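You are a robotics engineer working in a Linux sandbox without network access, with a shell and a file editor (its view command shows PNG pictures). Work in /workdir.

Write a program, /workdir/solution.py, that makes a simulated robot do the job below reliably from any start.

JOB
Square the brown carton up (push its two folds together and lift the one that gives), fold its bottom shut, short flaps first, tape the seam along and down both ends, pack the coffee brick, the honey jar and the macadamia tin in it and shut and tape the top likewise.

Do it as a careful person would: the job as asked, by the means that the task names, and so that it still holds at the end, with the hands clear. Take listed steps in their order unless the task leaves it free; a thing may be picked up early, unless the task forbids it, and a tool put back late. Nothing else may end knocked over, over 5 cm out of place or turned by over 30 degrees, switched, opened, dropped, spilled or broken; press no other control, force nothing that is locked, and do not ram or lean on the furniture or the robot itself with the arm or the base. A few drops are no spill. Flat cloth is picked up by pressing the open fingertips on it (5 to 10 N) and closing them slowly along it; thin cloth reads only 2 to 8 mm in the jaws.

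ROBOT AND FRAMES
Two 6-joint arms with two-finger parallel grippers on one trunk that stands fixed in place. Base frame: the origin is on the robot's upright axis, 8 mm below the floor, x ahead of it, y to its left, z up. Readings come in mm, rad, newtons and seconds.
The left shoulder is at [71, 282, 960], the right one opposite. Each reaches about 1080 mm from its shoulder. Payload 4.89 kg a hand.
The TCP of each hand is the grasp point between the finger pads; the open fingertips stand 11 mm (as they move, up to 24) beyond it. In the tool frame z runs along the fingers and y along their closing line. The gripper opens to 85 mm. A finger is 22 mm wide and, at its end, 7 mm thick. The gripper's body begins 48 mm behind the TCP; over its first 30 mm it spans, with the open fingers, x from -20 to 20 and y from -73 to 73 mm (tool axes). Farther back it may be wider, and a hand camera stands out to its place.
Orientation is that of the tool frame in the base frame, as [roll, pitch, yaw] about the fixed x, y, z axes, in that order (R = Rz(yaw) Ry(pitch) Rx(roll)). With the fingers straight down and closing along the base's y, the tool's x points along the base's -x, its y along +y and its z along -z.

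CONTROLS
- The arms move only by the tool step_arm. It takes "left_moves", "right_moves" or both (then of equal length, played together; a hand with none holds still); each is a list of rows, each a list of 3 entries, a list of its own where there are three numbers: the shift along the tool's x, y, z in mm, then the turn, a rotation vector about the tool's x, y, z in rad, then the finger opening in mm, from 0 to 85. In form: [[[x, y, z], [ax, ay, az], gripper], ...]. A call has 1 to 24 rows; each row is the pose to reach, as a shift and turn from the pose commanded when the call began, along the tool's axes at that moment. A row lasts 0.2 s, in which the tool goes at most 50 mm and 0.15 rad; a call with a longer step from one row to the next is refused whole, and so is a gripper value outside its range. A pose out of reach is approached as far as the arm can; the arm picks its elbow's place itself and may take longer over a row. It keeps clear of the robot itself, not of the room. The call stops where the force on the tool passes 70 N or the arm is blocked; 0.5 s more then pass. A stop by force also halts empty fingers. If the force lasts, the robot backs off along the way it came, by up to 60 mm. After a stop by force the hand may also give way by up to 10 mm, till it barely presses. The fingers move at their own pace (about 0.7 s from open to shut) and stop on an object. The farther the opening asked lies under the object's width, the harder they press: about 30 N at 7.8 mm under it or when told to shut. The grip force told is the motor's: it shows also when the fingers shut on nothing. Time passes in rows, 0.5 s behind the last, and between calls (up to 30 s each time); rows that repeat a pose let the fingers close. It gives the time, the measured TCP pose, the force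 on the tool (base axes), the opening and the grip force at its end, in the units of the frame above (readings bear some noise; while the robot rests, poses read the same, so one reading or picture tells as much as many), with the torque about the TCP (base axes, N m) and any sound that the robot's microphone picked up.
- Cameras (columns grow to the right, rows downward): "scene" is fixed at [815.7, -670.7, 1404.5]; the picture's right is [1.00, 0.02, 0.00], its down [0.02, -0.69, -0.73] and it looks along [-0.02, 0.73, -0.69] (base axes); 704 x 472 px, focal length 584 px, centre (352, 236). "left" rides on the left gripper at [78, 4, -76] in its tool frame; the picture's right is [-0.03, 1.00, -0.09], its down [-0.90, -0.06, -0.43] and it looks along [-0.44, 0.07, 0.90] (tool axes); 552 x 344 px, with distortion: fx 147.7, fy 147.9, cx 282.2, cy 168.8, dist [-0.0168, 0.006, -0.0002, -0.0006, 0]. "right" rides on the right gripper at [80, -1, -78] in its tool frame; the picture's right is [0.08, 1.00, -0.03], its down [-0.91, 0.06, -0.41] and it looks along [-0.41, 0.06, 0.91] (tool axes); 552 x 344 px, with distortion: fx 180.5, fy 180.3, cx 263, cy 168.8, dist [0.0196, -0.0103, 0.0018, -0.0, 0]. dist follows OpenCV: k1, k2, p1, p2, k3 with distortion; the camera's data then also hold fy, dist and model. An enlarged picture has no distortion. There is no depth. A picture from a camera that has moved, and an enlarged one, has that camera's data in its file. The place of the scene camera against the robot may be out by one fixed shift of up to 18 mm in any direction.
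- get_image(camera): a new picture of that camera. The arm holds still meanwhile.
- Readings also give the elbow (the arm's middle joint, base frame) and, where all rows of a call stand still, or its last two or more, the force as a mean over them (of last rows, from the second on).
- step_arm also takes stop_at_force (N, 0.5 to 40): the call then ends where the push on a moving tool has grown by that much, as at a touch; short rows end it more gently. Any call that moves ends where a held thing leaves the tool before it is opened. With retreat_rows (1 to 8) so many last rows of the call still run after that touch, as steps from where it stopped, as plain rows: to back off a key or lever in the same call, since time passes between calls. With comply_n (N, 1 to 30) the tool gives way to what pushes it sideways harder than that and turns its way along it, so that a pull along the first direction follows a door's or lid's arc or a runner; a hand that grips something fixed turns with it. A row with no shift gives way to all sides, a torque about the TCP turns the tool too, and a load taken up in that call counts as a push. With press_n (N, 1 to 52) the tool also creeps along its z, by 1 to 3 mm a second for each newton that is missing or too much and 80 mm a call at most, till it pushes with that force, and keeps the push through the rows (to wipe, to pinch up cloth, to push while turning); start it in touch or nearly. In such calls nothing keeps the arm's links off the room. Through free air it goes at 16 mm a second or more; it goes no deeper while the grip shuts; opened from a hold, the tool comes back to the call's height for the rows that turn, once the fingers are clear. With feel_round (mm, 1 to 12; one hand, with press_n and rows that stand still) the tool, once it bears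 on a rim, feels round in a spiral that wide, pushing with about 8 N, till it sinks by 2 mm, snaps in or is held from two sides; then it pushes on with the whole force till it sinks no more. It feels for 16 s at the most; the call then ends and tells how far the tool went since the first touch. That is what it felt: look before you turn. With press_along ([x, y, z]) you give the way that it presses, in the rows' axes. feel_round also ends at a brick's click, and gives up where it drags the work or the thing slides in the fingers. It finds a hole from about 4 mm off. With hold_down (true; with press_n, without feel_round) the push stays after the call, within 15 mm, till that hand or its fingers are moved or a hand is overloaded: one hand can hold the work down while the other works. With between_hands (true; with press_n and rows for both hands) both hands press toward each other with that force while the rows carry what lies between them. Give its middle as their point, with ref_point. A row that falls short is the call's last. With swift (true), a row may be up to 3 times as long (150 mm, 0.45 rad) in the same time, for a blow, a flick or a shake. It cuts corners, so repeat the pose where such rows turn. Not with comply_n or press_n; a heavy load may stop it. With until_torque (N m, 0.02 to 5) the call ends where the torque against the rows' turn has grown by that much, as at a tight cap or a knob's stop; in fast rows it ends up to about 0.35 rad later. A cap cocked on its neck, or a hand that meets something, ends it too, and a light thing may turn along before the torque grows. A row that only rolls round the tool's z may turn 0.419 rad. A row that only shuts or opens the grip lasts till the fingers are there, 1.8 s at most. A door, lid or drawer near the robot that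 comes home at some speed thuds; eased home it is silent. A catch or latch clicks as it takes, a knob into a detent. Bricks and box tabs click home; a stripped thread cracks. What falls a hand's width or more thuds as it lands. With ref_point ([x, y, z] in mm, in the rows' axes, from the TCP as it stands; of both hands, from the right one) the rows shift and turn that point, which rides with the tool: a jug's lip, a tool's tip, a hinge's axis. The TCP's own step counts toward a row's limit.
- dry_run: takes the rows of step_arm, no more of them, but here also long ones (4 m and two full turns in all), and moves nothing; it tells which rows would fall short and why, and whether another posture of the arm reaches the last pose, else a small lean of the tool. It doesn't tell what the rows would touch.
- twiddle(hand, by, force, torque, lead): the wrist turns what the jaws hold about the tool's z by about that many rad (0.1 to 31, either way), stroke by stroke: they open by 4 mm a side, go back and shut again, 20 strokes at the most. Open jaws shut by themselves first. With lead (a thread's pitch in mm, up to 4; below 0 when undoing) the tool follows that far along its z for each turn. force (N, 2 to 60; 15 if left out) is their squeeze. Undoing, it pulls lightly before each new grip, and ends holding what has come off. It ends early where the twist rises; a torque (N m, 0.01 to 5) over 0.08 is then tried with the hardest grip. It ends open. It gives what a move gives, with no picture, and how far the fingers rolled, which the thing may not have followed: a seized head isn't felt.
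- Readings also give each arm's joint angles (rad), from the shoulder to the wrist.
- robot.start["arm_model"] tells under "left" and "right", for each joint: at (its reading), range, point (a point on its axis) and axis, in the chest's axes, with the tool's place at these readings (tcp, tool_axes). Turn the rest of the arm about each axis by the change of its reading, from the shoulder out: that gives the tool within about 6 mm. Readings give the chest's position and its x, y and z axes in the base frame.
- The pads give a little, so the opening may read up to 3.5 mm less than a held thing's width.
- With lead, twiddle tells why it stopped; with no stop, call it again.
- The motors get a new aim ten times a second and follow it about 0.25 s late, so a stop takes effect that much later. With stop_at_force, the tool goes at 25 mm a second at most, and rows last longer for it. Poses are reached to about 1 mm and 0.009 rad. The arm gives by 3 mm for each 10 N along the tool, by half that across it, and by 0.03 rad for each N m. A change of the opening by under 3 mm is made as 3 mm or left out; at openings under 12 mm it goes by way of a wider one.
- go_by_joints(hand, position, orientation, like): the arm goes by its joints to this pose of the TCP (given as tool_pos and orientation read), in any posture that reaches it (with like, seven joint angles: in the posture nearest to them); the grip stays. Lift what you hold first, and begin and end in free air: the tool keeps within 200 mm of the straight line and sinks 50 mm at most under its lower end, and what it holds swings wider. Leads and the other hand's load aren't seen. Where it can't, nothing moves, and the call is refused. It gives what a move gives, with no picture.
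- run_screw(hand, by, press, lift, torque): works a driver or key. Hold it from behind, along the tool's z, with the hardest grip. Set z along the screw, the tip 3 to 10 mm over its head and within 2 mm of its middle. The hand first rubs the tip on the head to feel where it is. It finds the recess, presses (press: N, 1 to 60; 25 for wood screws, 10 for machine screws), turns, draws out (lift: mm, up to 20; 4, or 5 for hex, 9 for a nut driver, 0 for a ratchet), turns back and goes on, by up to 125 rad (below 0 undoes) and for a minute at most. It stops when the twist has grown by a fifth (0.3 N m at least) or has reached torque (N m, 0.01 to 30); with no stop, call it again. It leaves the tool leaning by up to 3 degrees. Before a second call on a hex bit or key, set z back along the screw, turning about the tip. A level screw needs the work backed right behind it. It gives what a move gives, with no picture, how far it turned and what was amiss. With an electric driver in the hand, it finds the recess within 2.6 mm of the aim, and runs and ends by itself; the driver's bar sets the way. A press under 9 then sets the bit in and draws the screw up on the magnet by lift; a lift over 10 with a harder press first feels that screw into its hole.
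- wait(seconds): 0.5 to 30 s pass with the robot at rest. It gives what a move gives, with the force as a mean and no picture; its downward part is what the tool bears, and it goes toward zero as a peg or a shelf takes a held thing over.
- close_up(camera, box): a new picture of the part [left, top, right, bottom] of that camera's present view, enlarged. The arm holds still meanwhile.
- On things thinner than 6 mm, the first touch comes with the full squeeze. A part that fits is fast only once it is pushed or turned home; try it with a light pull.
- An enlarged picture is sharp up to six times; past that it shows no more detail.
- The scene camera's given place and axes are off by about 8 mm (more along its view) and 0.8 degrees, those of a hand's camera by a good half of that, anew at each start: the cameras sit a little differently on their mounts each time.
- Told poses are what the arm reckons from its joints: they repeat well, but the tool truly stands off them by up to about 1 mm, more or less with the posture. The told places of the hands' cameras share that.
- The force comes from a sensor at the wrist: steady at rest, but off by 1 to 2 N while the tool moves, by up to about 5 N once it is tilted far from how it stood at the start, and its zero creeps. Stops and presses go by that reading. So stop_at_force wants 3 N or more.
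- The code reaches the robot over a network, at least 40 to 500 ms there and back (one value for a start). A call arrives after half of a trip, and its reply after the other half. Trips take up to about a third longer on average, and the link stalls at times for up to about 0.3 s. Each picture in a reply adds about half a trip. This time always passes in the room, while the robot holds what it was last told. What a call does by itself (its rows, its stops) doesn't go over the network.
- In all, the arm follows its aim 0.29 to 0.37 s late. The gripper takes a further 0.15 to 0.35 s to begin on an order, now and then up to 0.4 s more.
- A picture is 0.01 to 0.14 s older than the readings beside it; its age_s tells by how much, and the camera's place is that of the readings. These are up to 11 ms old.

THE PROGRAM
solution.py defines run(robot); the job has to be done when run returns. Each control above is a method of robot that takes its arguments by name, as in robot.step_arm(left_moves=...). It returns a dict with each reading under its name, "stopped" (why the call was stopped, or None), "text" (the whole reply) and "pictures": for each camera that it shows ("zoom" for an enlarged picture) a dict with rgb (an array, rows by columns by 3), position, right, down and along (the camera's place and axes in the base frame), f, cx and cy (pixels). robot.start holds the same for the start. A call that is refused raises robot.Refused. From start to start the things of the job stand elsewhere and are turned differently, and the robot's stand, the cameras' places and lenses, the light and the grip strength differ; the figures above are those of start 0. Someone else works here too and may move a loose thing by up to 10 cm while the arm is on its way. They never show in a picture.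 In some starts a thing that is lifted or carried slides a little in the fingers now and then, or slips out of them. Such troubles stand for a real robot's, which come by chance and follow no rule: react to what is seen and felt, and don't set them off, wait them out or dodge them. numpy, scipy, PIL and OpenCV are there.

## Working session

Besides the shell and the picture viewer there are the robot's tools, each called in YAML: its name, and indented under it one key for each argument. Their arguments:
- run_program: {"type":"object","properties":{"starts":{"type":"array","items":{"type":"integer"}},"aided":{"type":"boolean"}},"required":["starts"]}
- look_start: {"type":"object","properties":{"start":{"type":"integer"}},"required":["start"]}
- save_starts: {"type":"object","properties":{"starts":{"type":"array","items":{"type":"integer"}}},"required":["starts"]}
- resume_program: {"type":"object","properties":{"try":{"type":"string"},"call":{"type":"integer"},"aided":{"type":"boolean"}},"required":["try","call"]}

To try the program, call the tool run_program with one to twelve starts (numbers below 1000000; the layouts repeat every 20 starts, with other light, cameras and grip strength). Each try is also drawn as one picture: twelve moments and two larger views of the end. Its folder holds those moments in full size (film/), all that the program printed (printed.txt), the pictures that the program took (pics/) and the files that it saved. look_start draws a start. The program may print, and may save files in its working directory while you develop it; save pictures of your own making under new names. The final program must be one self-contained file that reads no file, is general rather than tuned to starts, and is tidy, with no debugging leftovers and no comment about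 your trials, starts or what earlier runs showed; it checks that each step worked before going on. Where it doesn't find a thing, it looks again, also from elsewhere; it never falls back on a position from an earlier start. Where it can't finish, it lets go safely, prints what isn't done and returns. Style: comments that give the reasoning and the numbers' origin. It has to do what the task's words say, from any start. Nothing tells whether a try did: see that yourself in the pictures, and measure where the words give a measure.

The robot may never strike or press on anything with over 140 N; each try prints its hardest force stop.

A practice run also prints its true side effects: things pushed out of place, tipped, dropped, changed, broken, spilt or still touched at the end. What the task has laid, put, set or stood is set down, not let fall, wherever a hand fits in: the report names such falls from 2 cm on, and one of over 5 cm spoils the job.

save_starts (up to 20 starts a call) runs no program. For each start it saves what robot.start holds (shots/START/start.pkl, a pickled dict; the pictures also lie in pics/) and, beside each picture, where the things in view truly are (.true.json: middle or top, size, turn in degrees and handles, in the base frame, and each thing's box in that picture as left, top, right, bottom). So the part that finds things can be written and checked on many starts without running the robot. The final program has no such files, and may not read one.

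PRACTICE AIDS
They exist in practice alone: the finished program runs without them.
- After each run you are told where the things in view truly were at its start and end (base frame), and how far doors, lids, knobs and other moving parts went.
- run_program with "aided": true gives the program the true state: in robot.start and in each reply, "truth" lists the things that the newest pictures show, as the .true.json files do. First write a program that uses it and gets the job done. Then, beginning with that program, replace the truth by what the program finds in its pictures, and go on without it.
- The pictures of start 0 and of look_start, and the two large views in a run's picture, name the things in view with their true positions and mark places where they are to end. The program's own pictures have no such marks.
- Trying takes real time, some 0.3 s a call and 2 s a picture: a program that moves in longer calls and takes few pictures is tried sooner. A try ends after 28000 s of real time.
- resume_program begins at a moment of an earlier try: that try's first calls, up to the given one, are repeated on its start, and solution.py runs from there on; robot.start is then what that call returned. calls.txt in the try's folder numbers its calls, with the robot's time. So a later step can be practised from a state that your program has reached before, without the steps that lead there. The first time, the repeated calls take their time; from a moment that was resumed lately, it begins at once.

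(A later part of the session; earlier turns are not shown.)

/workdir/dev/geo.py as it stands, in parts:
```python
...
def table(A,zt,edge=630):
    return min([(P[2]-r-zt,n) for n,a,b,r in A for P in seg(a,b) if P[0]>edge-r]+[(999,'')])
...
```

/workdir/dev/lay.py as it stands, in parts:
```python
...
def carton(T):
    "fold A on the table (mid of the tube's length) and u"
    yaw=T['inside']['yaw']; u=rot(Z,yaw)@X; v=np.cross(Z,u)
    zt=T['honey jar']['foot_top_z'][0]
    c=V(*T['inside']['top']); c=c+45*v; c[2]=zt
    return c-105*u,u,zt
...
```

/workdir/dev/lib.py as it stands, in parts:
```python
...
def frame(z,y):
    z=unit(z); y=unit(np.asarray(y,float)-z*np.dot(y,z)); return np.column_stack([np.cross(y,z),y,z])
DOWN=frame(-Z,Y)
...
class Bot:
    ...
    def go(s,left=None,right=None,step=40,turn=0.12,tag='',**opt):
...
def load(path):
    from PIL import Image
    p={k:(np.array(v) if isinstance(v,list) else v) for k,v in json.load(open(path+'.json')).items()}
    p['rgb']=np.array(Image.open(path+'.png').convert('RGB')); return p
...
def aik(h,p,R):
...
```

```bash
mkdir -p /workdir/src /workdir/state && cd /workdir && cat > src/a_base.py <<'EOF'
"""Erect a flat carton, tape its bottom, pack three goods in it and tape its top.

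Units are mm, newtons and degrees.  Work on the carton is written in its own frame: x along its
length towards the robot's right, y across it away from the robot, z up from the table.
"""
import re
from typing import NamedTuple

import cv2
import numpy as np
from scipy.optimize import least_squares
from scipy.spatial.transform import Rotation

HANDS = ('left', 'right')
SIDE = {'left': -1, 'right': 1}  # the end of the carton that each hand works at
X, Y, Z = np.eye(3)


class Trouble(Exception):
    """A step did not work out."""


# ---------------------------------------------------------------------------------- geometry

def vec(*values):
    return np.array(values, float)


def norm(v):
    return float(np.linalg.norm(v))


def unit(v):
    return v / norm(v)


def sin(degrees):
    return np.sin(np.radians(degrees))


def cos(degrees):
    return np.cos(np.radians(degrees))


def heading(v):
    return float(np.degrees(np.arctan2(v[1], v[0])))


def wrap(degrees, period=360):
    return (degrees + period / 2) % period - period / 2


def rot(axis, degrees):
    return Rotation.from_rotvec(unit(axis) * np.radians(degrees)).as_matrix()


def rotvec(matrix):
    return Rotation.from_matrix(matrix).as_rotvec()


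def steps(first, last, most):
    """Even steps of at most `most`, from after `first` up to `last`."""
    return np.linspace(first, last, max(1, int(np.ceil(abs(last - first) / most))) + 1)[1:]


class Pose(NamedTuple):
    """A hand's TCP position, its orientation and its finger opening."""
    p: np.ndarray
    R: np.ndarray
    g: float

    def moved(self, shift):
        return self._replace(p=self.p + shift)

    def up(self, height):
        return self.moved(height * Z)

    def back(self, distance):
        return self.moved(-distance * self.R[:, 2])

    def grip(self, opening):
        return self._replace(g=opening)

    def turned(self, turn, about):
        return Pose(about + turn @ (self.p - about), turn @ self.R, self.g)

    def towards(self, other, part):
        turn = Rotation.from_rotvec(part * rotvec(self.R.T @ other.R)).as_matrix()
        return Pose(self.p + part * (other.p - self.p), self.R @ turn, other.g)


class Place(NamedTuple):
    """An upright frame on the table.  Calling it takes a local point or pose to the base frame."""
    o: np.ndarray
    yaw: float

    @property
    def R(self):
        return rot(Z, self.yaw)

    def __call__(self, local):
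        if isinstance(local, Pose):
            return Pose(self(local.p), self.R @ local.R, local.g)
        return self.o + np.asarray(local, float) @ self.R.T

    def local(self, point):
        return (point - self.o) @ self.R

    def shifted(self, x, y=0):
        return Place(self((x, y, 0)), self.yaw)


# ------------------------------------------------------------------------ the arms and hands

FINGER = 11  # half a finger's width


def attitude(camera, lean=0):
    """Fingers down, the camera on the side with that heading, the wrist leaning to that side."""
    return rot(Z, camera) @ rot(X, 180) @ rot(Y, -lean)


def finger_length(opening):
    """How far the fingertips stand beyond the TCP; the linkage draws them in as it opens."""
    return float(np.interp(opening, (0, 30, 45, 60, 75, 85), (24, 23.7, 22, 19, 15, 11.2)))


def tips_at(point, R, opening, edge=0):
    """The pose with the fingertips at a point: their camera-side edge (1), the other (-1) or the middle."""
    return Pose(vec(*point) - R @ vec(edge * FINGER, 0, finger_length(opening)), R, opening)


# Link lengths from robot.start['arm_model']; the left arm mirrors the right one.
SHOULDER = {hand: vec(60, -420 * SIDE[hand], 960) for hand in HANDS}
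ARM_LENGTH, WRIST_ASIDE, WRIST_LINK, HAND_LENGTH = 425 + 392, 134, 100, 242
MOST_ROLL = 172  # the last joint ends at 175 degrees either way


def wrist_link(hand, p, fingers):
    """Where the forearm ends (from the shoulder), and the direction of the link that follows it."""
    wrist = p - HAND_LENGTH * fingers - SHOULDER[hand]
    aside = np.degrees(np.arcsin(min(1, WRIST_ASIDE / norm(wrist[:2]))))
    across = rot(Z, heading(wrist) - SIDE[hand] * aside) @ Y
    link = unit(np.cross(fingers, across))
    return wrist - WRIST_LINK * link - (wrist @ across) * across, link


def roll_of(hand, pose):
    """The angle of the last joint in a pose."""
    link = wrist_link(hand, pose.p, pose.R[:, 2])[1]
    return heading((-link @ pose.R[:, 0], link @ pose.R[:, 1]))


def rolled(hand, p, fingers, roll):
    """The orientation with the fingers pointing that way and the last joint at that angle."""
    link = wrist_link(hand, p, fingers)[1]
    return np.column_stack([-link, np.cross(link, fingers), fingers]) @ rot(Z, roll)


def stretch(hand, pose):
    """How straight the arm is in a pose: 1 is the end of its reach."""
    return norm(wrist_link(hand, pose.p, pose.R[:, 2])[0]) / ARM_LENGTH


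def reachable(hand, *poses):
    return all(stretch(hand, pose) < 0.985 and abs(roll_of(hand, pose)) < MOST_ROLL for pose in poses)


# Row lengths.  A stop takes effect 0.3 s late and the arm is about 3 N/mm stiff, so only at
# the slow pace does a touch that was not expected stay harmless.
FAST, STEADY, SLOW = 48, 24, 10


class Arms:
    """Moves both hands through poses in the base frame and keeps the newest readings."""

    def __init__(self, robot):
        self.robot = robot
        self.readings = dict(robot.start)
        self.heard = []
        self.aim = {hand: self.pose(hand) for hand in HANDS}  # where each hand is meant to be
        self.sent = dict(self.aim)  # what the robot's rows count from: a stop resets it for both hands

    def call(self, control, **arguments):
        reply = getattr(self.robot, control)(**arguments)
        self.readings.update(reply)
        for line in re.findall(r'^heard:(.*)$', reply['text'], re.M):
            self.heard += re.findall(r'\w+', line)
        return reply

    def pose(self, hand):
        R = Rotation.from_euler('xyz', self.readings[hand + '_orientation']).as_matrix()
        opening = float(np.clip(self.readings[hand + '_grip_width'], 0, 85))
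        return Pose(vec(*self.readings[hand + '_tool_pos']), R, opening)

    def force(self, hand):
        return vec(*self.readings[hand + '_wrist_force'])

    def rows(self, ways, pace):
        """Cut the ways into rows; both hands pass their n-th waypoints together."""
        rows, here = [], dict(self.aim)
        most_turn = min(0.145, pace / 130)
        for i in range(max(map(len, ways.values()))):
            goal = {hand: way[i] if i < len(way) else here[hand] for hand, way in ways.items()}
            need = max(max(norm(goal[h].p - here[h].p) / pace, norm(rotvec(here[h].R.T @ goal[h].R)) / most_turn)
                       for h in HANDS)
            count = max(1, int(np.ceil(need)))
            rows += [{h: here[h].towards(goal[h], (k + 1) / count) for h in HANDS} for k in range(count)]
            here = goal
        return rows

    def move(self, left=(), right=(), pace=FAST, touch=None):
        """Go through the waypoints; with `touch`, only until that force is felt, and tell whether it was."""
        ways = {'left': list(left), 'right': list(right)}
        rows = self.rows(ways, pace)
        while rows:
            batch = rows[:24]
            arguments = {} if touch is None else {'stop_at_force': touch}
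            for hand, (p, R, _) in self.sent.items():
                arguments[hand + '_moves'] = [
                    [(R.T @ (row[hand].p - p)).tolist(), rotvec(R.T @ row[hand].R).tolist(), float(row[hand].g)]
                    for row in batch]
            reply = self.call('step_arm', **arguments)
            why = reply['stopped'] or ('out of reach' in reply['text'] and 'a pose is out of reach')
            if not why:
                self.aim, self.sent, rows = dict(batch[-1]), dict(batch[-1]), rows[24:]
                continue
            done = int(np.argmin([sum(norm(row[h].p - self.pose(h).p) for h in HANDS) for row in batch]))
            self.sent = {hand: self.pose(hand).grip(batch[done][hand].g) for hand in HANDS}
            self.aim.update({hand: self.sent[hand] for hand in HANDS if ways[hand]})
            if 'held thing' in why:
                # Also told when card springs away from a finger; who holds something checks the grip.
                rows = rows[min(done + 1, len(rows) - 1):] if pace < FAST / 2 else rows[done:]
            elif touch and reply['stopped']:
                return True
            else:
                raise Trouble(why)
        return False

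    def swing(self, hand, goal, start=None):
        """A straight way to a pose on which the last joint turns round the side where it has no end stop."""
        start = start or self.aim[hand]
        rolls = roll_of(hand, start), roll_of(hand, goal)
        way = []
        for part in np.arange(1, 6) / 6:
            p = start.towards(goal, part).p
            fingers = unit((1 - part) * start.R[:, 2] + part * goal.R[:, 2])
            way.append(Pose(p, rolled(hand, p, fingers, np.interp(part, (0, 1), rolls)), goal.g))
        return way + [goal]

    def travel(self, **goals):
        self.move(**{hand: self.swing(hand, goal) for hand, goal in goals.items()})

    def set_grip(self, hand, opening):
        """Open or shut the fingers in place and tell the opening that they come to."""
        self.move(**{hand: [self.aim[hand].grip(opening)] * 2})
        return self.pose(hand).g

    def press(self, hands, way, newtons, zero, limit, stiffness=3.5):
        """Creep that way until each hand pushes with that force over its `zero` reading.

        Unlike a stop by force this leaves the other hand's hold alone.
        """
        start = dict(self.aim)
        for _ in range(20):
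            missing = {hand: newtons + (self.force(hand) - zero[hand]) @ way for hand in hands}
            if all(abs(lack) < 0.7 + 0.1 * newtons for lack in missing.values()):
                return
            if any((self.aim[hand].p - start[hand].p) @ way > limit for hand in hands):
                raise Trouble('there is nothing to press on')
            self.move(pace=SLOW, **{hand: [self.aim[hand].moved(way * np.clip(lack / stiffness, -5, 5))]
                                    for hand, lack in missing.items()})

    def picture(self, camera):
        return self.call('get_image', camera=camera)['pictures'][camera]
EOF
cat > /tmp/t.py <<'EOF'
import sys; sys.path.insert(0,'/workdir/dev'); sys.path.insert(0,'/workdir/src')
import lib
from a_base import *
for h in HANDS:
  for cam,lean in((180,0),(100,30),(-60,20),(0,-40)):
    P=Pose(vec(780,-60,900),attitude(cam,lean),0)
    q,s=lib.aik(h,P.p,P.R)
    print(h,np.allclose(P.R,lib.rot(Z,cam+180)@lib.DOWN@rot(Y,-lean)),round(s,3),round(stretch(h,P),3),round(q[5]),round(roll_of(h,P)),np.allclose(rolled(h,P.p,P.R[:,2],roll_of(h,P)),P.R))
EOF
python3 /tmp/t.py; grep -h "heard" runs/03[12]_*/*.txt | head -5; head -5 runs/032_*/log.txt; tail -3 runs/035*/calls.txt; ls runs/035_*
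```

```text
left True 0.95 0.95 25 -25 True
left True 0.844 0.844 -59 59 True
left True 1.05 1.05 149 -149 True
left True 0.797 0.797 -156 156 True
right True 0.878 0.878 17 17 True
right True 0.925 0.925 108 108 True
right True 0.889 0.889 -110 -110 True
right True 0.711 0.711 -164 -164 True
3 top [-95.2  -0.3 192.8] [ 1.8 -0.2  7.8] [-0.1 -3.4  0.8] [0.3 1.1 0. ] [768.0, -230.0, 859.0] ['rip, rip, rip']
5 side [-96.2   0.  192.7] [ 1.6 -0.   7.2] [ 0.  -3.   1.2] [ 0.1 -0.3 20.1] [769.0, -231.0, 859.0] 
6 (-102, 197, 25) [-102.     0.3  196.2] [0.5 0.1 0. ] [-0.7  1.4  0.2] [-1.1  0.6 21.5] [769.0, -230.0, 859.0] 
7 (-115, 196, 50) [-114.2   -0.8  195.1] [-0.8 -1.1  0.8] [-0.6  1.7 -0.2] [-0.6  0.5 21.1] [769.0, -230.0, 859.0] 
8 (-127, 188, 70) [-126.1   -0.4  187.6] [-1.1 -1.6  0.8] [-0.9  2.1 -0.1] [-0.9  0.3 22. ] [769.0, -230.0, 859.0] 
315 525.4 s step_arm
316 526.4 s step_arm
317 526.6 s close_up
calls.txt
film
film.png
log.txt
pics
printed.txt
solution.py
```

```bash
cd /workdir && python3 -c "
from PIL import Image
W=Image.new('RGB',(5*384,4*257))
for s in range(20):
    im=Image.open(f'shots/{s+20}/pics/000_scene.png').resize((384,257)); W.paste(im,((s%5)*384,(s//5)*257))
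W.save('view/a.png')"
```

```text
(no output)
```

View /workdir/view/a.png

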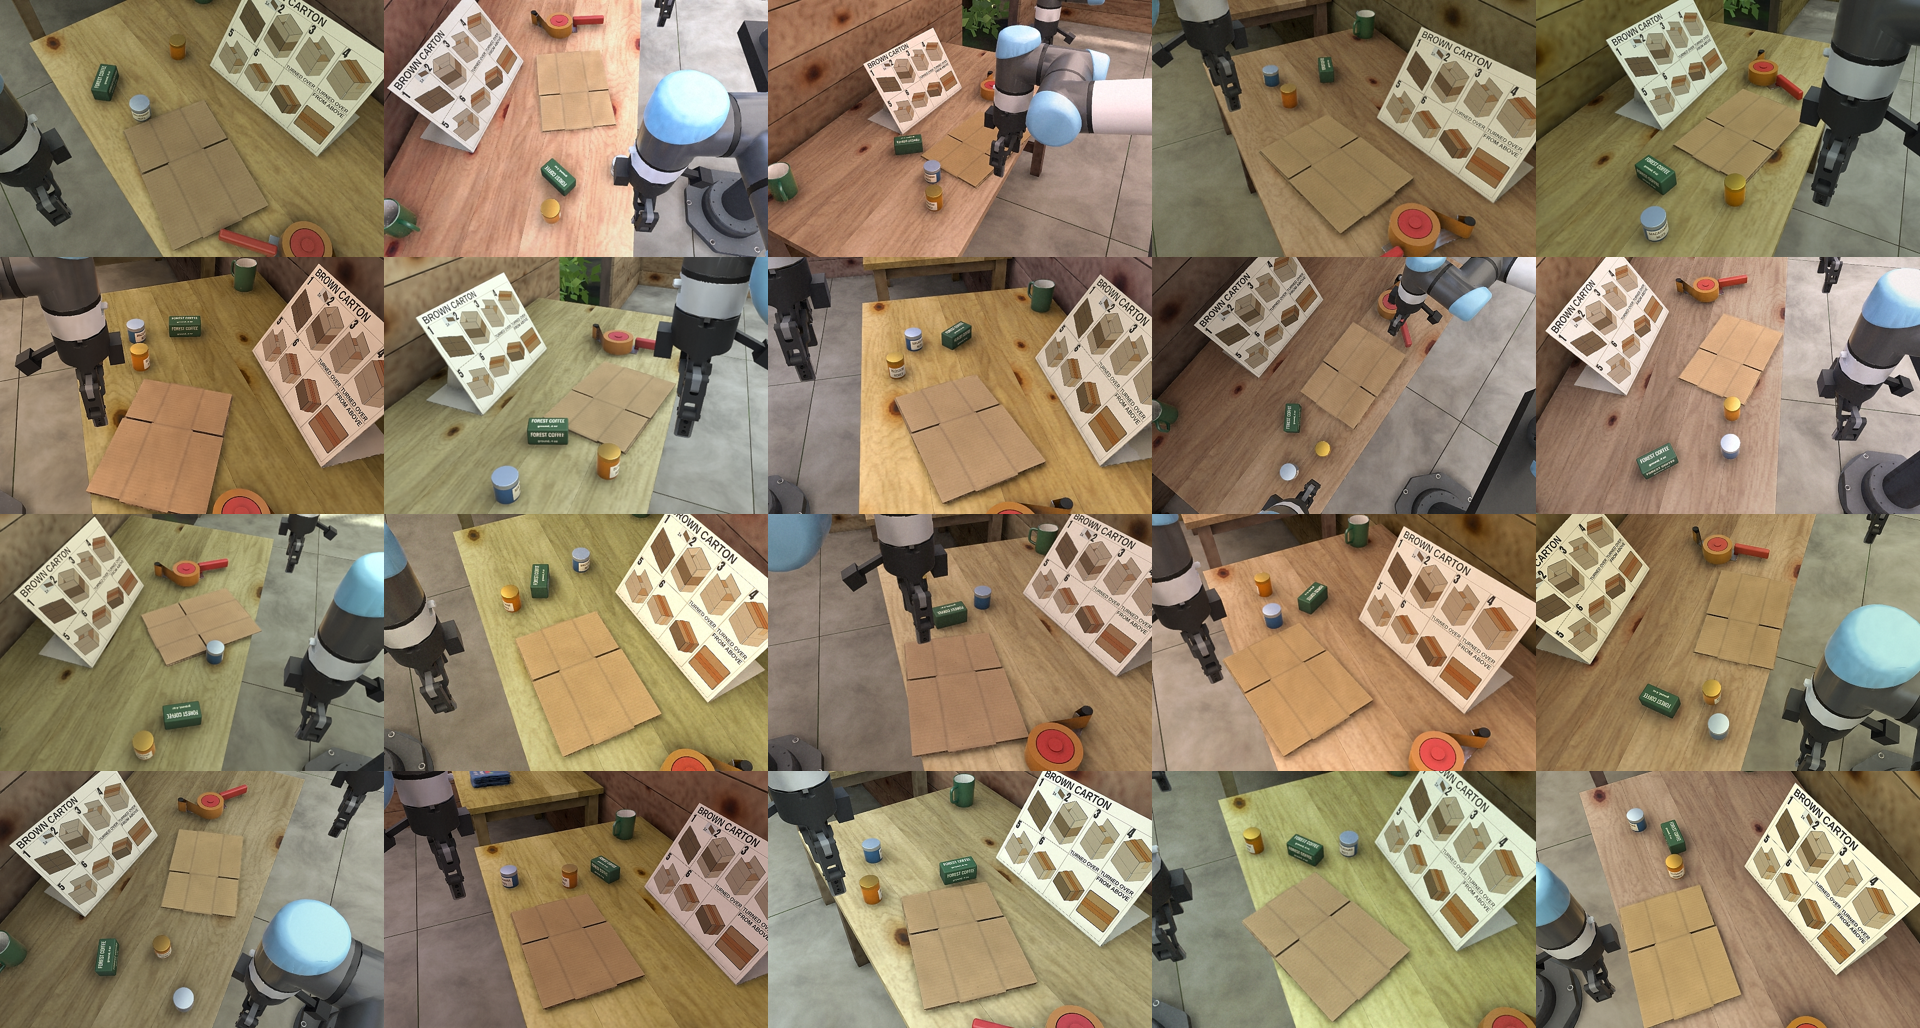

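```bash
cd /workdir && cat > src/b_things.py <<'EOF'


# -------------------------------------------------------------------------------- the things

# The carton as measured with the hands.  Flat, it runs from its left fold over the hinge between
# the lower walls to its right fold.  Erected, sizes go to the middle of the 4 mm board.
FLAT_LENGTH, FLAT_WIDTH, FLAT_HEIGHT = 360, 252, 12
LONG_WALL, SHORT_WALL, BOARD = 210, 150, 4
HALF_LENGTH, HALF_WIDTH, WALL_HEIGHT, FLAP = 107, 77, 102, 75
ON_FLAPS, ON_SIDE, ON_BOTTOM = 127, 77, 53  # height of the walls' middle in the three ways it stands


class Good(NamedTuple):
    name: str
    length: float
    width: float
    height: float
    slot: float  # its place along the carton; the gaps between the three and the walls come out even


BRICK = Good('coffee brick', 100, 50, 50, 0)
JAR = Good('honey jar', 51, 51, 66, 64)
TIN = Good('macadamia tin', 55, 55, 58, -64)
GOODS = (BRICK, JAR, TIN)

# The tape gun lies on its side.  Its frame: x from the handle to the roller, y to the side where
# the tape comes off, z up; the origin is the middle of its outline.
GUN_HEIGHT = 58
GUN_GRIP, GUN_ROLLER, ROLLER_RADIUS = vec(-54, -20, 0), vec(141.5, -50.5, 0), 12.5
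# Taken at 45 degrees, the handle's tail rests against the palm, so the heavy head cannot droop.
GUN_HOLD = attitude(0, -45)
EOF
cat > src/c_truth.py <<'EOF'


class Eyes:
    def __init__(self, arms):
        self.arms = arms
        self.table = 740

    def _t(self, hand, name):
        self.arms.picture(hand)
        for t in self.arms.readings['truth']:
            if t['name'] == name:
                return t

    def flat(self, hand):
        t = self._t(hand, 'brown carton')
        return t and Place(vec(*t['centre'][:2], self.table), t['yaw']).shifted(75)

    def goods(self, hand):
        self.arms.picture(hand)
        return {g: Place(vec(*t['centre'][:2], self.table), t['yaw']) for t in self.arms.readings['truth'] for g in GOODS if g.name == t['name']}

    def gun(self, hand):
        t = self._t(hand, 'red tape gun')
        return t and Place(vec(*t['centre'][:2], self.table), t['yaw'])
EOF
cat > src/d_job.py <<'EOF'


# ----------------------------------------------------------------------------------- the job

def beside_ends(hand, height, pitch, reach):
    """Two fingertips before the middle of an end wall, pointing `pitch` below level, wrist leaning out."""
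    side = SIDE[hand]
    pose = tips_at((side * reach, 0, height), attitude(90 - 90 * side, 22), 60, -1)
    return pose.turned(rot(X, 90 - pitch), height * Z)


def on_flap(inward, crease, angle, radius):
    """A point on the outer face of a flap that is folded `angle` towards `inward`."""
    hinge = crease * Z - inward * (HALF_LENGTH if inward[0] else HALF_WIDTH)
    return hinge + rot(np.cross(Z, inward), angle) @ (radius * Z - BOARD / 2 * inward)


def gun_at(x, height, tilt, y=0):
    """The hand that holds the gun's roller there, to roll leftwards, the handle `tilt` ahead of upright."""
    gun = rot(Y, -tilt) @ np.column_stack([-Z, X, -Y])
    return Pose(vec(x, y, height) + gun @ (GUN_GRIP - GUN_ROLLER), gun @ GUN_HOLD, 0)


class Job:
    def __init__(self, robot):
        self.arms = Arms(robot)
        self.eyes = Eyes(self.arms)
        self.goods = {}
        self.flat = self.gun_home = None

    def spot(self, x, y, yaw=0):
        return Place(vec(x, y, self.eyes.table), yaw)

    @property
    def bench(self):
        """Where the carton is squared: all of it on the table, both folds in reach, clear of the gun."""
        return self.spot(805, -70, -88)

    @property
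    def box(self):
        """Where it is shut and packed: both arms reach all round it with elbows and wrists free."""
        return self.spot(770, -75, -73)

    def overview(self, hand, y):
        return Pose(self.spot(730, y)(340 * Z), attitude(180), 85)

    def rest(self, *hands):
        self.arms.travel(**{hand: self.overview(hand, -75 - 330 * SIDE[hand]) for hand in hands})

    # ------------------------------------------------------------------------ getting ready

    def survey(self):
        arms, eyes = self.arms, self.eyes
        arms.travel(left=self.overview('left', 190), right=self.overview('right', -490))
        self.goods = eyes.goods('left')
        self.gun_home = eyes.gun('right')
        arms.travel(right=self.overview('right', -170))
        self.flat = eyes.flat('right')
        top = self.flat(tips_at((50, -30, FLAT_HEIGHT), attitude(180 - self.flat.yaw), 60))
        arms.travel(right=top.up(20))
        if not arms.move(right=[top.up(-20)], pace=2, touch=4):
            raise Trouble('no table')
        eyes.table += arms.pose('right').p[2] - top.p[2]
        self.flat, self.gun_home = (self.spot(*p.o[:2], p.yaw) for p in (self.flat, self.gun_home))
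        self.goods = {g: self.spot(*p.o[:2], p.yaw) for g, p in self.goods.items()}
        note('table', eyes.table, self.flat, self.gun_home, self.goods.values())
        self.rest('right')

    def in_the_way(self, point, radius):
        """Whether a thing there would meet the carton, or a low hand with its camera, during the work."""
        for place, reach in ((self.flat, 195), (self.bench, 245), (self.box, 245)):
            x, y, _ = place.local(point)
            if x > -reach - radius and abs(y) < 140 + radius:
                return True
        return False

    def clear_table(self):
        for good in sorted(GOODS, key=lambda good: -self.goods[good].o[1]):
            if self.in_the_way(self.goods[good].o, good.length / 2):
                self.put_aside(good)
        self.rest('left')

    def room_at(self, point, but):
        """The distance from a point on the table to the nearest other good."""
        room = 1000
        for good, place in self.goods.items():
            if good is not but:
                x, y, _ = np.abs(place.local(point))
                edge = norm((max(0, x - 50), max(0, y - 25))) if good is BRICK else norm((x, y)) - good.width / 2
                room = min(room, edge)
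        return room

    def grasps(self, good, place, leans, offset=0):
        """Ways to take a good near its top, those first that leave the fingers room and the wrist at ease."""
        found = []
        headings = (0, 180) if good is BRICK else range(0, 360, 15)
        for lean in leans:
            for camera in headings:
                R = attitude(camera, lean)
                pose = place(Pose((good.height - 14) * Z - offset * rot(Z, camera) @ X, R, good.width + 24))
                room = min(self.room_at(pose.p + s * (pose.g / 2 + 7) * pose.R[:, 1], good) for s in (-1, 1))
                if room > 18 and reachable('left', pose, pose.back(80)):
                    found.append((abs(lean) + abs(roll_of('left', pose)) / 20 - min(room, 40) / 4, pose))
        return [pose for _, pose in sorted(found, key=lambda pair: pair[0])]

    def take(self, good, grasp):
        arms = self.arms
        above = grasp.back(80).up(20)
        arms.travel(left=above)
        self.eyes.goods('left')
        arms.move(left=[grasp.back(50)], pace=STEADY)
        arms.move(left=[grasp], pace=SLOW)
        width = arms.set_grip('left', good.width - 8)
        note('took', good.name, width)
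        return abs(width - good.width) < 6

    def set_down(self, hand, pose, opening):
        """Lower what a hand holds until it is borne, and let go."""
        arms = self.arms
        if not arms.move(**{hand: [pose.up(-8)]}, pace=3, touch=4):
            raise Trouble('nothing bears what the hand holds')
        note('set down', arms.pose(hand).p - pose.p)
        arms.set_grip(hand, opening)

    def put_aside(self, good):
        """Move a good to the nearest free place from which it can be packed."""
        arms, place = self.arms, self.goods[good]
        grasp = self.grasps(good, place, (0, 10, -10, 20, -20, -30, -40))[0]
        spots = [self.spot(x, y) for x in range(730, 900, 20) for y in range(180, 350, 20)]
        spots = [spot for spot in spots if not self.in_the_way(spot.o, good.length / 2)]
        spot = min(spots, key=lambda spot: norm(spot.o - place.o) - 5 * min(self.room_at(spot.o, good), 75))
        if not self.take(good, grasp):
            raise Trouble('missed')
        held = arms.aim['left']
        # The camera ends on the robot's side, where the wrist is most at ease.
        turn = wrap(heading(SHOULDER['left'] - spot.o) - heading(held.R[:, 0]))
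        down = held.turned(rot(Z, turn), place.o).moved(spot.o - place.o)
        arms.move(left=[held.up(10), held.back(60).up(30)], pace=STEADY)
        arms.travel(left=down.up(85))
        arms.move(left=[down.up(6)], pace=STEADY)
        self.set_down('left', down, good.width + 20)
        self.goods[good] = Place(spot.o, place.yaw + turn)
        arms.move(left=[arms.aim['left'].back(90)])

    def fetch_carton(self):
        """Slide the flat carton to the bench under both hands: card holds better on the pads than on wood."""
        arms = self.arms
        goal = self.bench.shifted(FLAT_LENGTH / 2 - LONG_WALL / 2 - 60)
        flat = self.flat
        way = [Place(flat.o + part * (goal.o - flat.o), flat.yaw + part * wrap(goal.yaw - flat.yaw))
               for part in steps(0, 1, 0.1)]
        holds = {}
        for hand, x in (('left', -130), ('right', 110)):
            options = (tips_at((x, -15, FLAT_HEIGHT), attitude(heading(SHOULDER[hand] - flat.o) - way[4].yaw, lean), 40, np.sign(lean))
                       for lean in (0, 10, 20, 30))
            holds[hand] = next(hold for hold in options if reachable(hand, flat(hold).up(40), goal(hold).up(40)))
        arms.travel(**{hand: flat(hold).back(50).up(40) for hand, hold in holds.items()})
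        arms.move(**{hand: [flat(hold).up(6)] for hand, hold in holds.items()}, pace=STEADY)
        arms.press(HANDS, -Z, 12, {hand: arms.force(hand) for hand in HANDS}, 20)
        note('pressed')
        sink = {hand: arms.aim[hand].p[2] - flat(holds[hand]).p[2] for hand in HANDS}
        arms.move(**{hand: [place(holds[hand]).up(sink[hand]) for place in way] for hand in HANDS}, pace=SLOW)
        note('dragged', goal.shifted(-75))
        arms.move(**{hand: [arms.aim[hand].up(40)] for hand in HANDS})
        arms.travel(left=self.overview('left', 220), right=self.overview('right', -110).up(-40))
        self.flat = self.eyes.flat('right')

    # ----------------------------------------------------------------------------- squaring

    def square(self):
        """Push the two folds together and lift the right one, then bend the creases far enough to stay."""
        arms = self.arms
        tube = self.flat.shifted(-FLAT_LENGTH / 2)  # a frame at the left fold

        def left_fold(shift=0, lean=0):
            return tube(tips_at((shift, 0, 2 + 2 * FINGER * sin(lean)), attitude(180, lean), 60, -1)).up(lift['left'])

        def right_fold(angle, shift=0):
            # Past 30 degrees the fingertips move to 12 mm under the fold, so as not to slip over it.
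            radius = np.interp(angle, (30, 65), (SHORT_WALL, 138))
            x = LONG_WALL + (SHORT_WALL if angle < 90 else radius) * cos(angle) + 3 * sin(angle)
            height = max(2, radius * sin(angle) + np.interp(angle, (30, 65), (-3, 3)))
            return tube(tips_at((x + shift, 0, height), attitude(0), 60, -1)).up(lift['right'])

        lift = dict.fromkeys(HANDS, 0)
        beside = {'left': left_fold(-14), 'right': right_fold(0, 14)}
        arms.travel(**{hand: pose.up(90) for hand, pose in beside.items()})
        arms.move(**{hand: [pose.up(8)] for hand, pose in beside.items()}, pace=STEADY)
        for hand, pose in beside.items():  # the folds are 9 mm high, so each hand feels for the table
            if not arms.move(**{hand: [pose.up(-10)]}, pace=2, touch=4):
                raise Trouble('no table')
            lift[hand] = arms.pose(hand).p[2] + 2 - pose.p[2]
            arms.aim[hand] = pose.up(lift[hand])
        note('lift', lift)
        # Each arm gives 2.2 N/mm, and the flat carton only opens under about 50 N.
        plan = ((0, -14), (0, 24), (10, 24), (15, 17), (20, 11), (30, 5), (45, 2.5), (60, 1.5))
        for angle, overlap in plan:
            arms.move(left=[left_fold(overlap)], right=[right_fold(angle, -overlap)], pace=5)
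            note('squeeze', angle)
        # The left hand leans away from the rising wall, and both move on so that it needs no more room.
        plan = ((65, 12, 8), (75, 32, 18), (90, 60, 27))
        arms.move(left=[left_fold(shift - 2, lean) for _, shift, lean in plan],
                  right=[right_fold(angle, shift) for angle, shift, _ in plan], pace=SLOW)
        note('90')
        tube = tube.shifted(60)
        arms.move(right=[right_fold(angle) for angle in steps(90, 22, 12)], pace=STEADY)
        note('back')
        pin = tube(tips_at((115, -112, BOARD), attitude(-90, 33), 80, 1))
        outside = pin.moved(tube.R @ vec(0, -45, 10))
        clear = left_fold(-20, 27).up(150)
        arms.move(left=[left_fold(-20, 27).up(10), clear] + arms.swing('left', outside.up(150).moved(tube.R @ vec(-40, -20, 0)), clear))
        arms.move(left=[outside, pin.up(8)], pace=STEADY)
        arms.press(['left'], -Z, 20, {'left': arms.force('left')}, 25)
        note('pinned')
        for top in (60, 75, 90, 120, 130, 134, 136, 138):
            arms.move(right=[right_fold(angle) for angle in steps(22 if top == 60 else angle, top, 10)], pace=SLOW)
            angle = top
            note('bend', top)
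        for top in (130, 120, 110, 100, 90, 80, 70, 60):
            arms.move(right=[right_fold(top)], pace=SLOW)
            note('unbend', top)
        arms.move(left=[pin.up(8), outside], right=[right_fold(60, 20)], pace=STEADY)
        self.tube = tube.shifted(LONG_WALL / 2)
        arms.move(left=[outside.moved(tube.R @ vec(-60, -30, 50))])
        note('free')

    def quarter_turn(self, start, before, after):
        """Take the carton between the hands by its end walls, turn its near side up and set it at the box spot.

        Two fingertips on each wall square it and centre it, so its place is known afterwards.
        """
        arms, goal = self.arms, self.box

        def both(*poses):
            return {hand: [place(beside_ends(hand, *rest)) for place, *rest in poses] for hand in HANDS}

        free, tight = HALF_LENGTH + 30, HALF_LENGTH - 4  # 6 mm into each wall gives 14 N
        arms.travel(**{hand: way[0] for hand, way in both((start, before + 40, 15, free + 20)).items()})
        arms.move(**both((start, before, 15, free)), pace=STEADY)
        note('beside')
        arms.move(**both((start, before, 15, tight)), pace=5)
        note('squeezed')
        high = 165  # its corners swing on a radius of 149 mm
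        way = [(start, high, 15, tight)]
        way += [(Place(start.o + part * (goal.o - start.o), start.yaw + part * (goal.yaw - start.yaw)),
                 high, 15 + 90 * part, tight) for part in steps(0, 1, 0.07)]
        arms.move(**both(*way, (goal, after + 6, 105, tight)), pace=STEADY)
        note('turned')
        zero = sum(arms.force(hand)[2] for hand in HANDS)
        for height in np.arange(after + 3, after - 12, -2):
            arms.move(**both((goal, height, 105, tight)), pace=SLOW)
            if sum(arms.force(hand)[2] for hand in HANDS) - zero > 4:
                break
        note('down', height)
        arms.move(**both((goal, height + 1, 105, HALF_LENGTH + 6), (goal, height + 1, 105, free)), pace=SLOW)
        note('released')
        return height

    def stand_up(self):
        self.quarter_turn(self.tube, ON_SIDE, ON_FLAPS)

    # -------------------------------------------------------------------------------- flaps

    def fold_flaps(self, middle):
        """Fold the upper flaps in, short ones first; the left hand ends holding the long ones down.

        Folded card springs half way back, so one hand always keeps what has been gained.
        """
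        arms, box = self.arms, self.box
        crease = middle + WALL_HEIGHT / 2
        low = crease - BOARD  # the short flaps hinge one board lower

        def pusher(angle, gap=0):
            # Leaning 40 degrees, the fingertips lie flat on the flap at 50; else one of their edges leads.
            outward = rot(Y, angle) @ -X
            point = on_flap(X, low, angle, 54) + (gap + FINGER * abs(sin(angle - 50))) * outward
            return box(tips_at(point, attitude(180, 40), 70))

        def holder(angle, gap=0):
            # One finger folds the right flap; wide open, the other then comes down on the left one.
            point = on_flap(-X, low, angle, 60) + vec(gap - 42.5 - 3 * sin(angle), -15, 0)
            return box(tips_at(point, attitude(-90, -8), 85, 0)).up(FINGER * sin(8) * sin(angle))

        def pinch(angle, opening=0):
            # By the flap's end, so that the gripper's body stays beside the carton.
            hinge = vec(-88, HALF_WIDTH, crease)
            return box(Pose(hinge + 55 * Z, attitude(180, 58), opening).turned(rot(X, angle), hinge))

        def poke(angle, gap=0, x=-22, opening=85):
            outward = rot(X, -angle) @ -Y
            point = on_flap(Y, crease, angle, 54) + (gap + FINGER * abs(sin(angle - 65))) * outward + x * X
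            return box(tips_at(point, attitude(-90, 25), opening))

        def straddle(angle, gap=0):
            point = on_flap(-Y, crease, angle, 56) + vec(-72, gap - 18 - 3 * sin(angle), 0)
            return box(tips_at(point, attitude(180, 45), 36, 1))

        arms.move(left=[pusher(0, 25)], right=[box(beside_ends('right', crease + 100, 90, 150))])
        arms.travel(right=holder(0, 15).up(45))
        arms.move(left=[pusher(0, 12)], right=[holder(0, 12)], pace=STEADY)
        note('A0')
        arms.move(left=[pusher(a) for a in steps(-5, 45, 5)], right=[holder(a) for a in steps(-5, 45, 5)], pace=SLOW)
        note('A45')
        arms.move(left=[pusher(a) for a in steps(45, 92, 6)], pace=SLOW)
        note('A left')
        arms.move(right=[holder(a) for a in steps(45, 95, 6)], pace=SLOW)
        note('A right'); shot()
        arms.move(left=[pusher(92).back(40), pusher(92).back(90).up(30)], pace=STEADY)
        note('A held')

        arms.move(left=[pinch(0, 30).back(70)])
        arms.move(left=[pinch(0, 30)], pace=SLOW)
        note('B', arms.set_grip('left', 0))
        arms.move(left=[pinch(a) for a in steps(0, 62, 4)], pace=SLOW)
        note('B62'); shot()

        arms.move(right=[holder(95).up(20), holder(95).up(100)], pace=STEADY)
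        arms.move(right=[poke(0, 25).up(40), poke(0, 12)])
        note('C0')
        arms.move(right=[poke(a) for a in steps(-5, 45, 6)], pace=SLOW)
        note('C45')
        arms.move(right=[poke(a) for a in steps(45, 88, 6)], pace=SLOW)
        note('C88'); shot()
        # The right finger stays put while the left one comes over and makes room for the other hand.
        arms.move(right=[poke(88, 0, 20.5 - g / 2, g) for g in steps(85, 25, 10)], pace=SLOW)
        arms.move(right=[poke(90, -7, 8, 25)], pace=SLOW)
        note('C pressed')

        arms.move(left=[pinch(a) for a in steps(62, 32, 6)], pace=STEADY)
        arms.set_grip('left', 24)
        arms.move(left=[pinch(32, 24).back(60), straddle(25, 14).up(45), straddle(25, 14)], pace=STEADY)
        note('D0')
        arms.move(left=[straddle(a) for a in steps(20, 90, 6)] + [straddle(90).up(-9)], pace=SLOW)
        note('D90'); shot()
        arms.move(right=[arms.aim['right'].up(60)], pace=STEADY)
        note('held')

    def fold_bottom(self):
        self.fold_flaps(ON_FLAPS)

    STEPS = ('survey', 'clear_table', 'fetch_carton', 'square', 'stand_up', 'fold_bottom')
EOF
cat > src/z_dev.py <<'EOF'


# ---- development tail
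import sys, pickle, os, traceback
np.set_printoptions(precision=1, suppress=True, linewidth=200)
_J = {}
_call = Arms.call
def _counted(self, control, **k):
    r = _call(self, control, **k); _J['n'] += 1
    for t in r.get('truth') or []: _J['T'][t['name'].replace('brown carton ', '')] = t
    if control in ('get_image', 'close_up'):
        pickle.dump(dict(pic=list(r['pictures'].values())[0], cam=k['camera'], truth=r.get('truth'), T=dict(_J['T']), pose={h: tuple(self.pose(h)) for h in HANDS}, stage=_J['stage'],
                         by=[f.name for f in traceback.extract_stack()[-6:-2]]), open(f"pic{_J['n']:04d}.pkl", 'wb'))
    ex = [l for l in r['text'].split('\n') if l.startswith('heard') and set(re.findall(r'\w+', l)) - {'heard', 'rip'}]
    if ex or (r['stopped'] and 'stop_at_force' not in k): print(f"  [{_J['n']}]", (r['stopped'] or '')[:100], ex or '')
    return r
Arms.call = _counted
def _fmt(x):
    if isinstance(x, Place): return f"({x.o[0]:.0f},{x.o[1]:.0f},{x.yaw:.0f})"
    if isinstance(x, Pose): return f"P{x.p.round()}"
    if isinstance(x, (float, np.floating)): return f"{x:.1f}"
    if isinstance(x, dict): return ' '.join(_fmt(v) for v in x.values())
    if isinstance(x, (list, tuple, type({}.values()))): return ' '.join(map(_fmt, x))
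    return str(x)
def note(*a):
    T = _J['T']; j = _J['job']; o = {k: t['now'] for k, t in T.items() if 'now' in t}; s = ''
    live = {t['name'].replace('brown carton ', '') for t in j.arms.readings.get('truth') or []}
    if 'brown carton' in live:
        c = T['brown carton']; w = [o[k] for k in ('left wall', 'right wall') if k in live] + [180 - o[k] for k in ('back wall',) if k in live]
        s = f"th{w[0] if w else 0:.0f} " + ' '.join(e[0] + ':' + ','.join(f"{o[n]:.0f}" if (n := f'{q} {e} flap') in live else '?' for q in ('left', 'right', 'front', 'back')) for e in ('bottom', 'top'))
        if 'back wall' in live and w[0] > 60:
            m = j.box.local((vec(*c['centre']) + T['back wall']['centre']) / 2); s += f" box{m.round().astype(int)} {wrap(c['yaw'] - j.box.yaw, 180):.0f}/{c['tilt']}"
        else: s += f" c={[int(v) for v in c['centre']]} {c['yaw']:.0f}/{c['tilt']}"
    F = ' '.join(h[0].upper() + ','.join(f"{v:.0f}" for v in j.arms.force(h) @ j.box.R) for h in HANDS)
    print(_J['n'], _fmt(a), '|', s, F)
def shot(cam='scene'):
    if DEV.get('shots', 1): _J['job'].arms.picture(cam)
def _pack(x):
    if isinstance(x, (Pose, Place)): return ('#' + type(x).__name__, tuple(x))
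    if isinstance(x, Good): return ('#Good', x.name)
    if isinstance(x, dict): return {_pack(k): _pack(v) for k, v in x.items()}
    if isinstance(x, list): return [_pack(v) for v in x]
    return x
def _unpack(x):
    if isinstance(x, tuple) and len(x) == 2 and isinstance(x[0], str) and x[0][0] == '#':
        return next(g for g in GOODS if g.name == x[1]) if x[0] == '#Good' else globals()[x[0][1:]](*x[1])
    if isinstance(x, dict): return {_unpack(k): _unpack(v) for k, v in x.items()}
    if isinstance(x, list): return [_unpack(v) for v in x]
    return x
def run(robot):
    sys.stdout = open('log.txt', 'w', buffering=1)
    _J.update(n=0, T={}, stage=''); job = _J['job'] = Job(robot); names = list(Job.STEPS)
    first = DEV.get('first') or names[0]
    if DEV.get('state'):
        S = _unpack(pickle.load(open(DEV['state'], 'rb'))); _J['n'] = S['n']; _J['T'] = S['T']
        job.__dict__.update(S['job']); job.eyes.__dict__.update(S['eyes']); job.arms.aim = S['aim']; job.arms.sent = S['sent']
    for name in names[names.index(first):names.index(DEV.get('last') or names[-1]) + 1] + [None]:
        nxt = name or (names + ['end'])[names.index(_J['stage']) + 1]
        pickle.dump(_pack(dict(n=_J['n'], T=_J['T'], job={k: v for k, v in job.__dict__.items() if k not in ('arms', 'eyes')}, eyes={k: v for k, v in job.eyes.__dict__.items() if k != 'arms'},
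                               aim=job.arms.aim, sent=job.arms.sent)), open(f'state_{nxt}.pkl', 'wb'))
        print(f"== {nxt} at call {_J['n']} t={job.arms.readings['time_s']}")
        if not name: break
        _J['stage'] = name
        try: getattr(job, name)()
        except Exception as e:
            print('FAIL', repr(e)[:300], [f'{f.name}:{f.lineno}' for f in traceback.extract_tb(e.__traceback__)][1:]); job.arms.picture('scene'); note('fail'); break
EOF
cat > dev/mk.py <<'EOF'
"""mk.py [from=RUN:stage] [last=stage] [eyes=truth|vision] [shots=0]"""
import sys,glob,re
a=dict(x.split('=') for x in sys.argv[1:]); D={'last':a.get('last'),'shots':int(a.get('shots',1))}
if 'from' in a:
    r,st=a['from'].split(':'); run=glob.glob(f'/workdir/runs/{r}' if '_' in r else f'/workdir/runs/{int(r):03d}_*')[0]
    D.update(first=st,state=f'{run}/state_{st}.pkl'); print('resume',run.split('/')[-1],re.search(f'== {st} at call (\\d+)',open(run+'/log.txt').read()).group(1))
D.update({k:v for k,v in a.items() if k not in('from','last','shots')})
parts=['a_base','b_things','c_'+a.get('eyes','truth'),'d_job','z_dev']
s=''.join(open(f'/workdir/src/{p}.py').read() for p in parts)+f'DEV = {D!r}\n'
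compile(s,'s','exec'); open('/workdir/solution.py','w').write(s)
EOF
python3 dev/mk.py last=square
```

```text
(no output)
```

run_program:
  starts: [11]
  aided: true

```text
start 11: the program ran to its end; ended at 155 s after 87 calls; force stops 0; side effects: none; picture: runs/037_start11/film.png
truly, at the start (base frame, mm): brown carton middle [839.0, -120.0, 734.0], turned -87.0 degrees; coffee brick middle [837.0, 145.0, 757.0], turned 69.0 degrees; brown carton inside top [794.0, -122.0, 811.0], turned -87.0 degrees; honey jar middle [736.0, 98.0, 765.0], turned -69.0 degrees; macadamia tin middle [984.0, 182.0, 761.0], turned 29.0 degrees; brown carton back bottom flap middle [758.0, -274.0, 743.0], turned to 0.0 degrees (shut 90.0, open 0.0); brown carton right bottom flap middle [764.0, -304.0, 737.0], turned to -0.0 degrees (shut 90.0, open 0.0); brown carton back wall middle [847.0, -270.0, 743.0], turned to 178.0 degrees (shut 90.0, open 0.0); brown carton front bottom flap middle [750.0, -125.0, 734.0], turned to 0.0 degrees (shut 90.0, open 0.0); brown carton right wall middle [848.0, -300.0, 737.0], turned to 2.0 degrees (shut 90.0, open 0.0); brown carton left bottom flap middle [753.0, -94.0, 740.0], turned to 0.0 degrees (shut 90.0, open 0.0); brown carton left wall middle [837.0, -90.0, 740.0], turned to 2.0 degrees (shut 90.0, open 0.0); brown carton right top flap middle [933.0, -295.0, 737.0], turned to -0.0 degrees (shut 90.0, open 0.0); brown carton back top flap middle [936.0, -265.0, 743.0], turned to 0.0 degrees (shut 90.0, open 0.0)
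truly, at the end (base frame, mm): brown carton middle [817.0, -61.0, 734.0], turned -89.0 degrees; coffee brick middle [791.0, 239.0, 757.0], turned -13.0 degrees; brown carton inside top [772.0, -62.0, 811.0], turned -89.0 degrees; honey jar middle [811.0, 340.0, 765.0], turned -67.0 degrees; macadamia tin middle [984.0, 182.0, 761.0], turned 29.0 degrees; brown carton left bottom flap middle [729.0, 38.0, 811.0], turned to -1.5 degrees (shut 90.0, open 0.0); brown carton right wall middle [820.0, -175.0, 810.0], turned to 84.7 degrees (shut 90.0, open 0.0); brown carton back bottom flap middle [729.0, -77.0, 882.0], turned to 7.4 degrees (shut 90.0, open 0.0); brown carton front bottom flap middle [728.0, -63.0, 734.0], turned to 0.0 degrees (shut 90.0, open 0.0); brown carton right bottom flap middle [735.0, -176.0, 810.0], turned to 1.2 degrees (shut 90.0, open 0.0); brown carton right top flap middle [904.0, -172.0, 810.0], turned to -0.0 degrees (shut 90.0, open 0.0); brown carton left wall middle [814.0, 39.0, 811.0], turned to 84.7 degrees (shut 90.0, open 0.0); brown carton back wall middle [817.0, -75.0, 887.0], turned to 95.3 degrees (shut 90.0, open 0.0); brown carton back top flap middle [906.0, -72.0, 887.0], turned to 0.0 degrees (shut 90.0, open 0.0); brown carton front top flap middle [905.0, -59.0, 735.0], turned to 1.0 degrees (shut 90.0, open 0.0); brown carton left top flap middle [899.0, 41.0, 811.0], turned to 0.0 degrees (shut 90.0, open 0.0)
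truly, parts that move: brown carton back bottom flap turns from 90 (shut) to 0 (open) degrees: 0 at the start, 0 to 29.8 on the way, 7.4 at the end; brown carton right bottom flap turns from 90 (shut) to 0 (open) degrees: -0 at the start, -8 to 1.2 on the way, 1.2 at the end; brown carton back wall turns from 90 (shut) to 0 (open) degrees: 178 at the start, 45 to 178 on the way, 95.3 at the end; brown carton front bottom flap turns from 90 (shut) to 0 (open) degrees: 0 at the start, -1.8 to 2.4 on the way, 0 at the end; brown carton right wall turns from 90 (shut) to 0 (open) degrees: 2 at the start, 2 to 135 on the way, 84.7 at the end; brown carton left bottom flap turns from 90 (shut) to 0 (open) degrees: 0 at the start, -2.5 to 0 on the way, -1.5 at the end; brown carton left wall turns from 90 (shut) to 0 (open) degrees: 2 at the start, 2 to 135 on the way, 84.7 at the end; brown carton right top flap turns from 90 (shut) to 0 (open) degrees: -0 at the start, -0 to -0 on the way, -0 at the end
```

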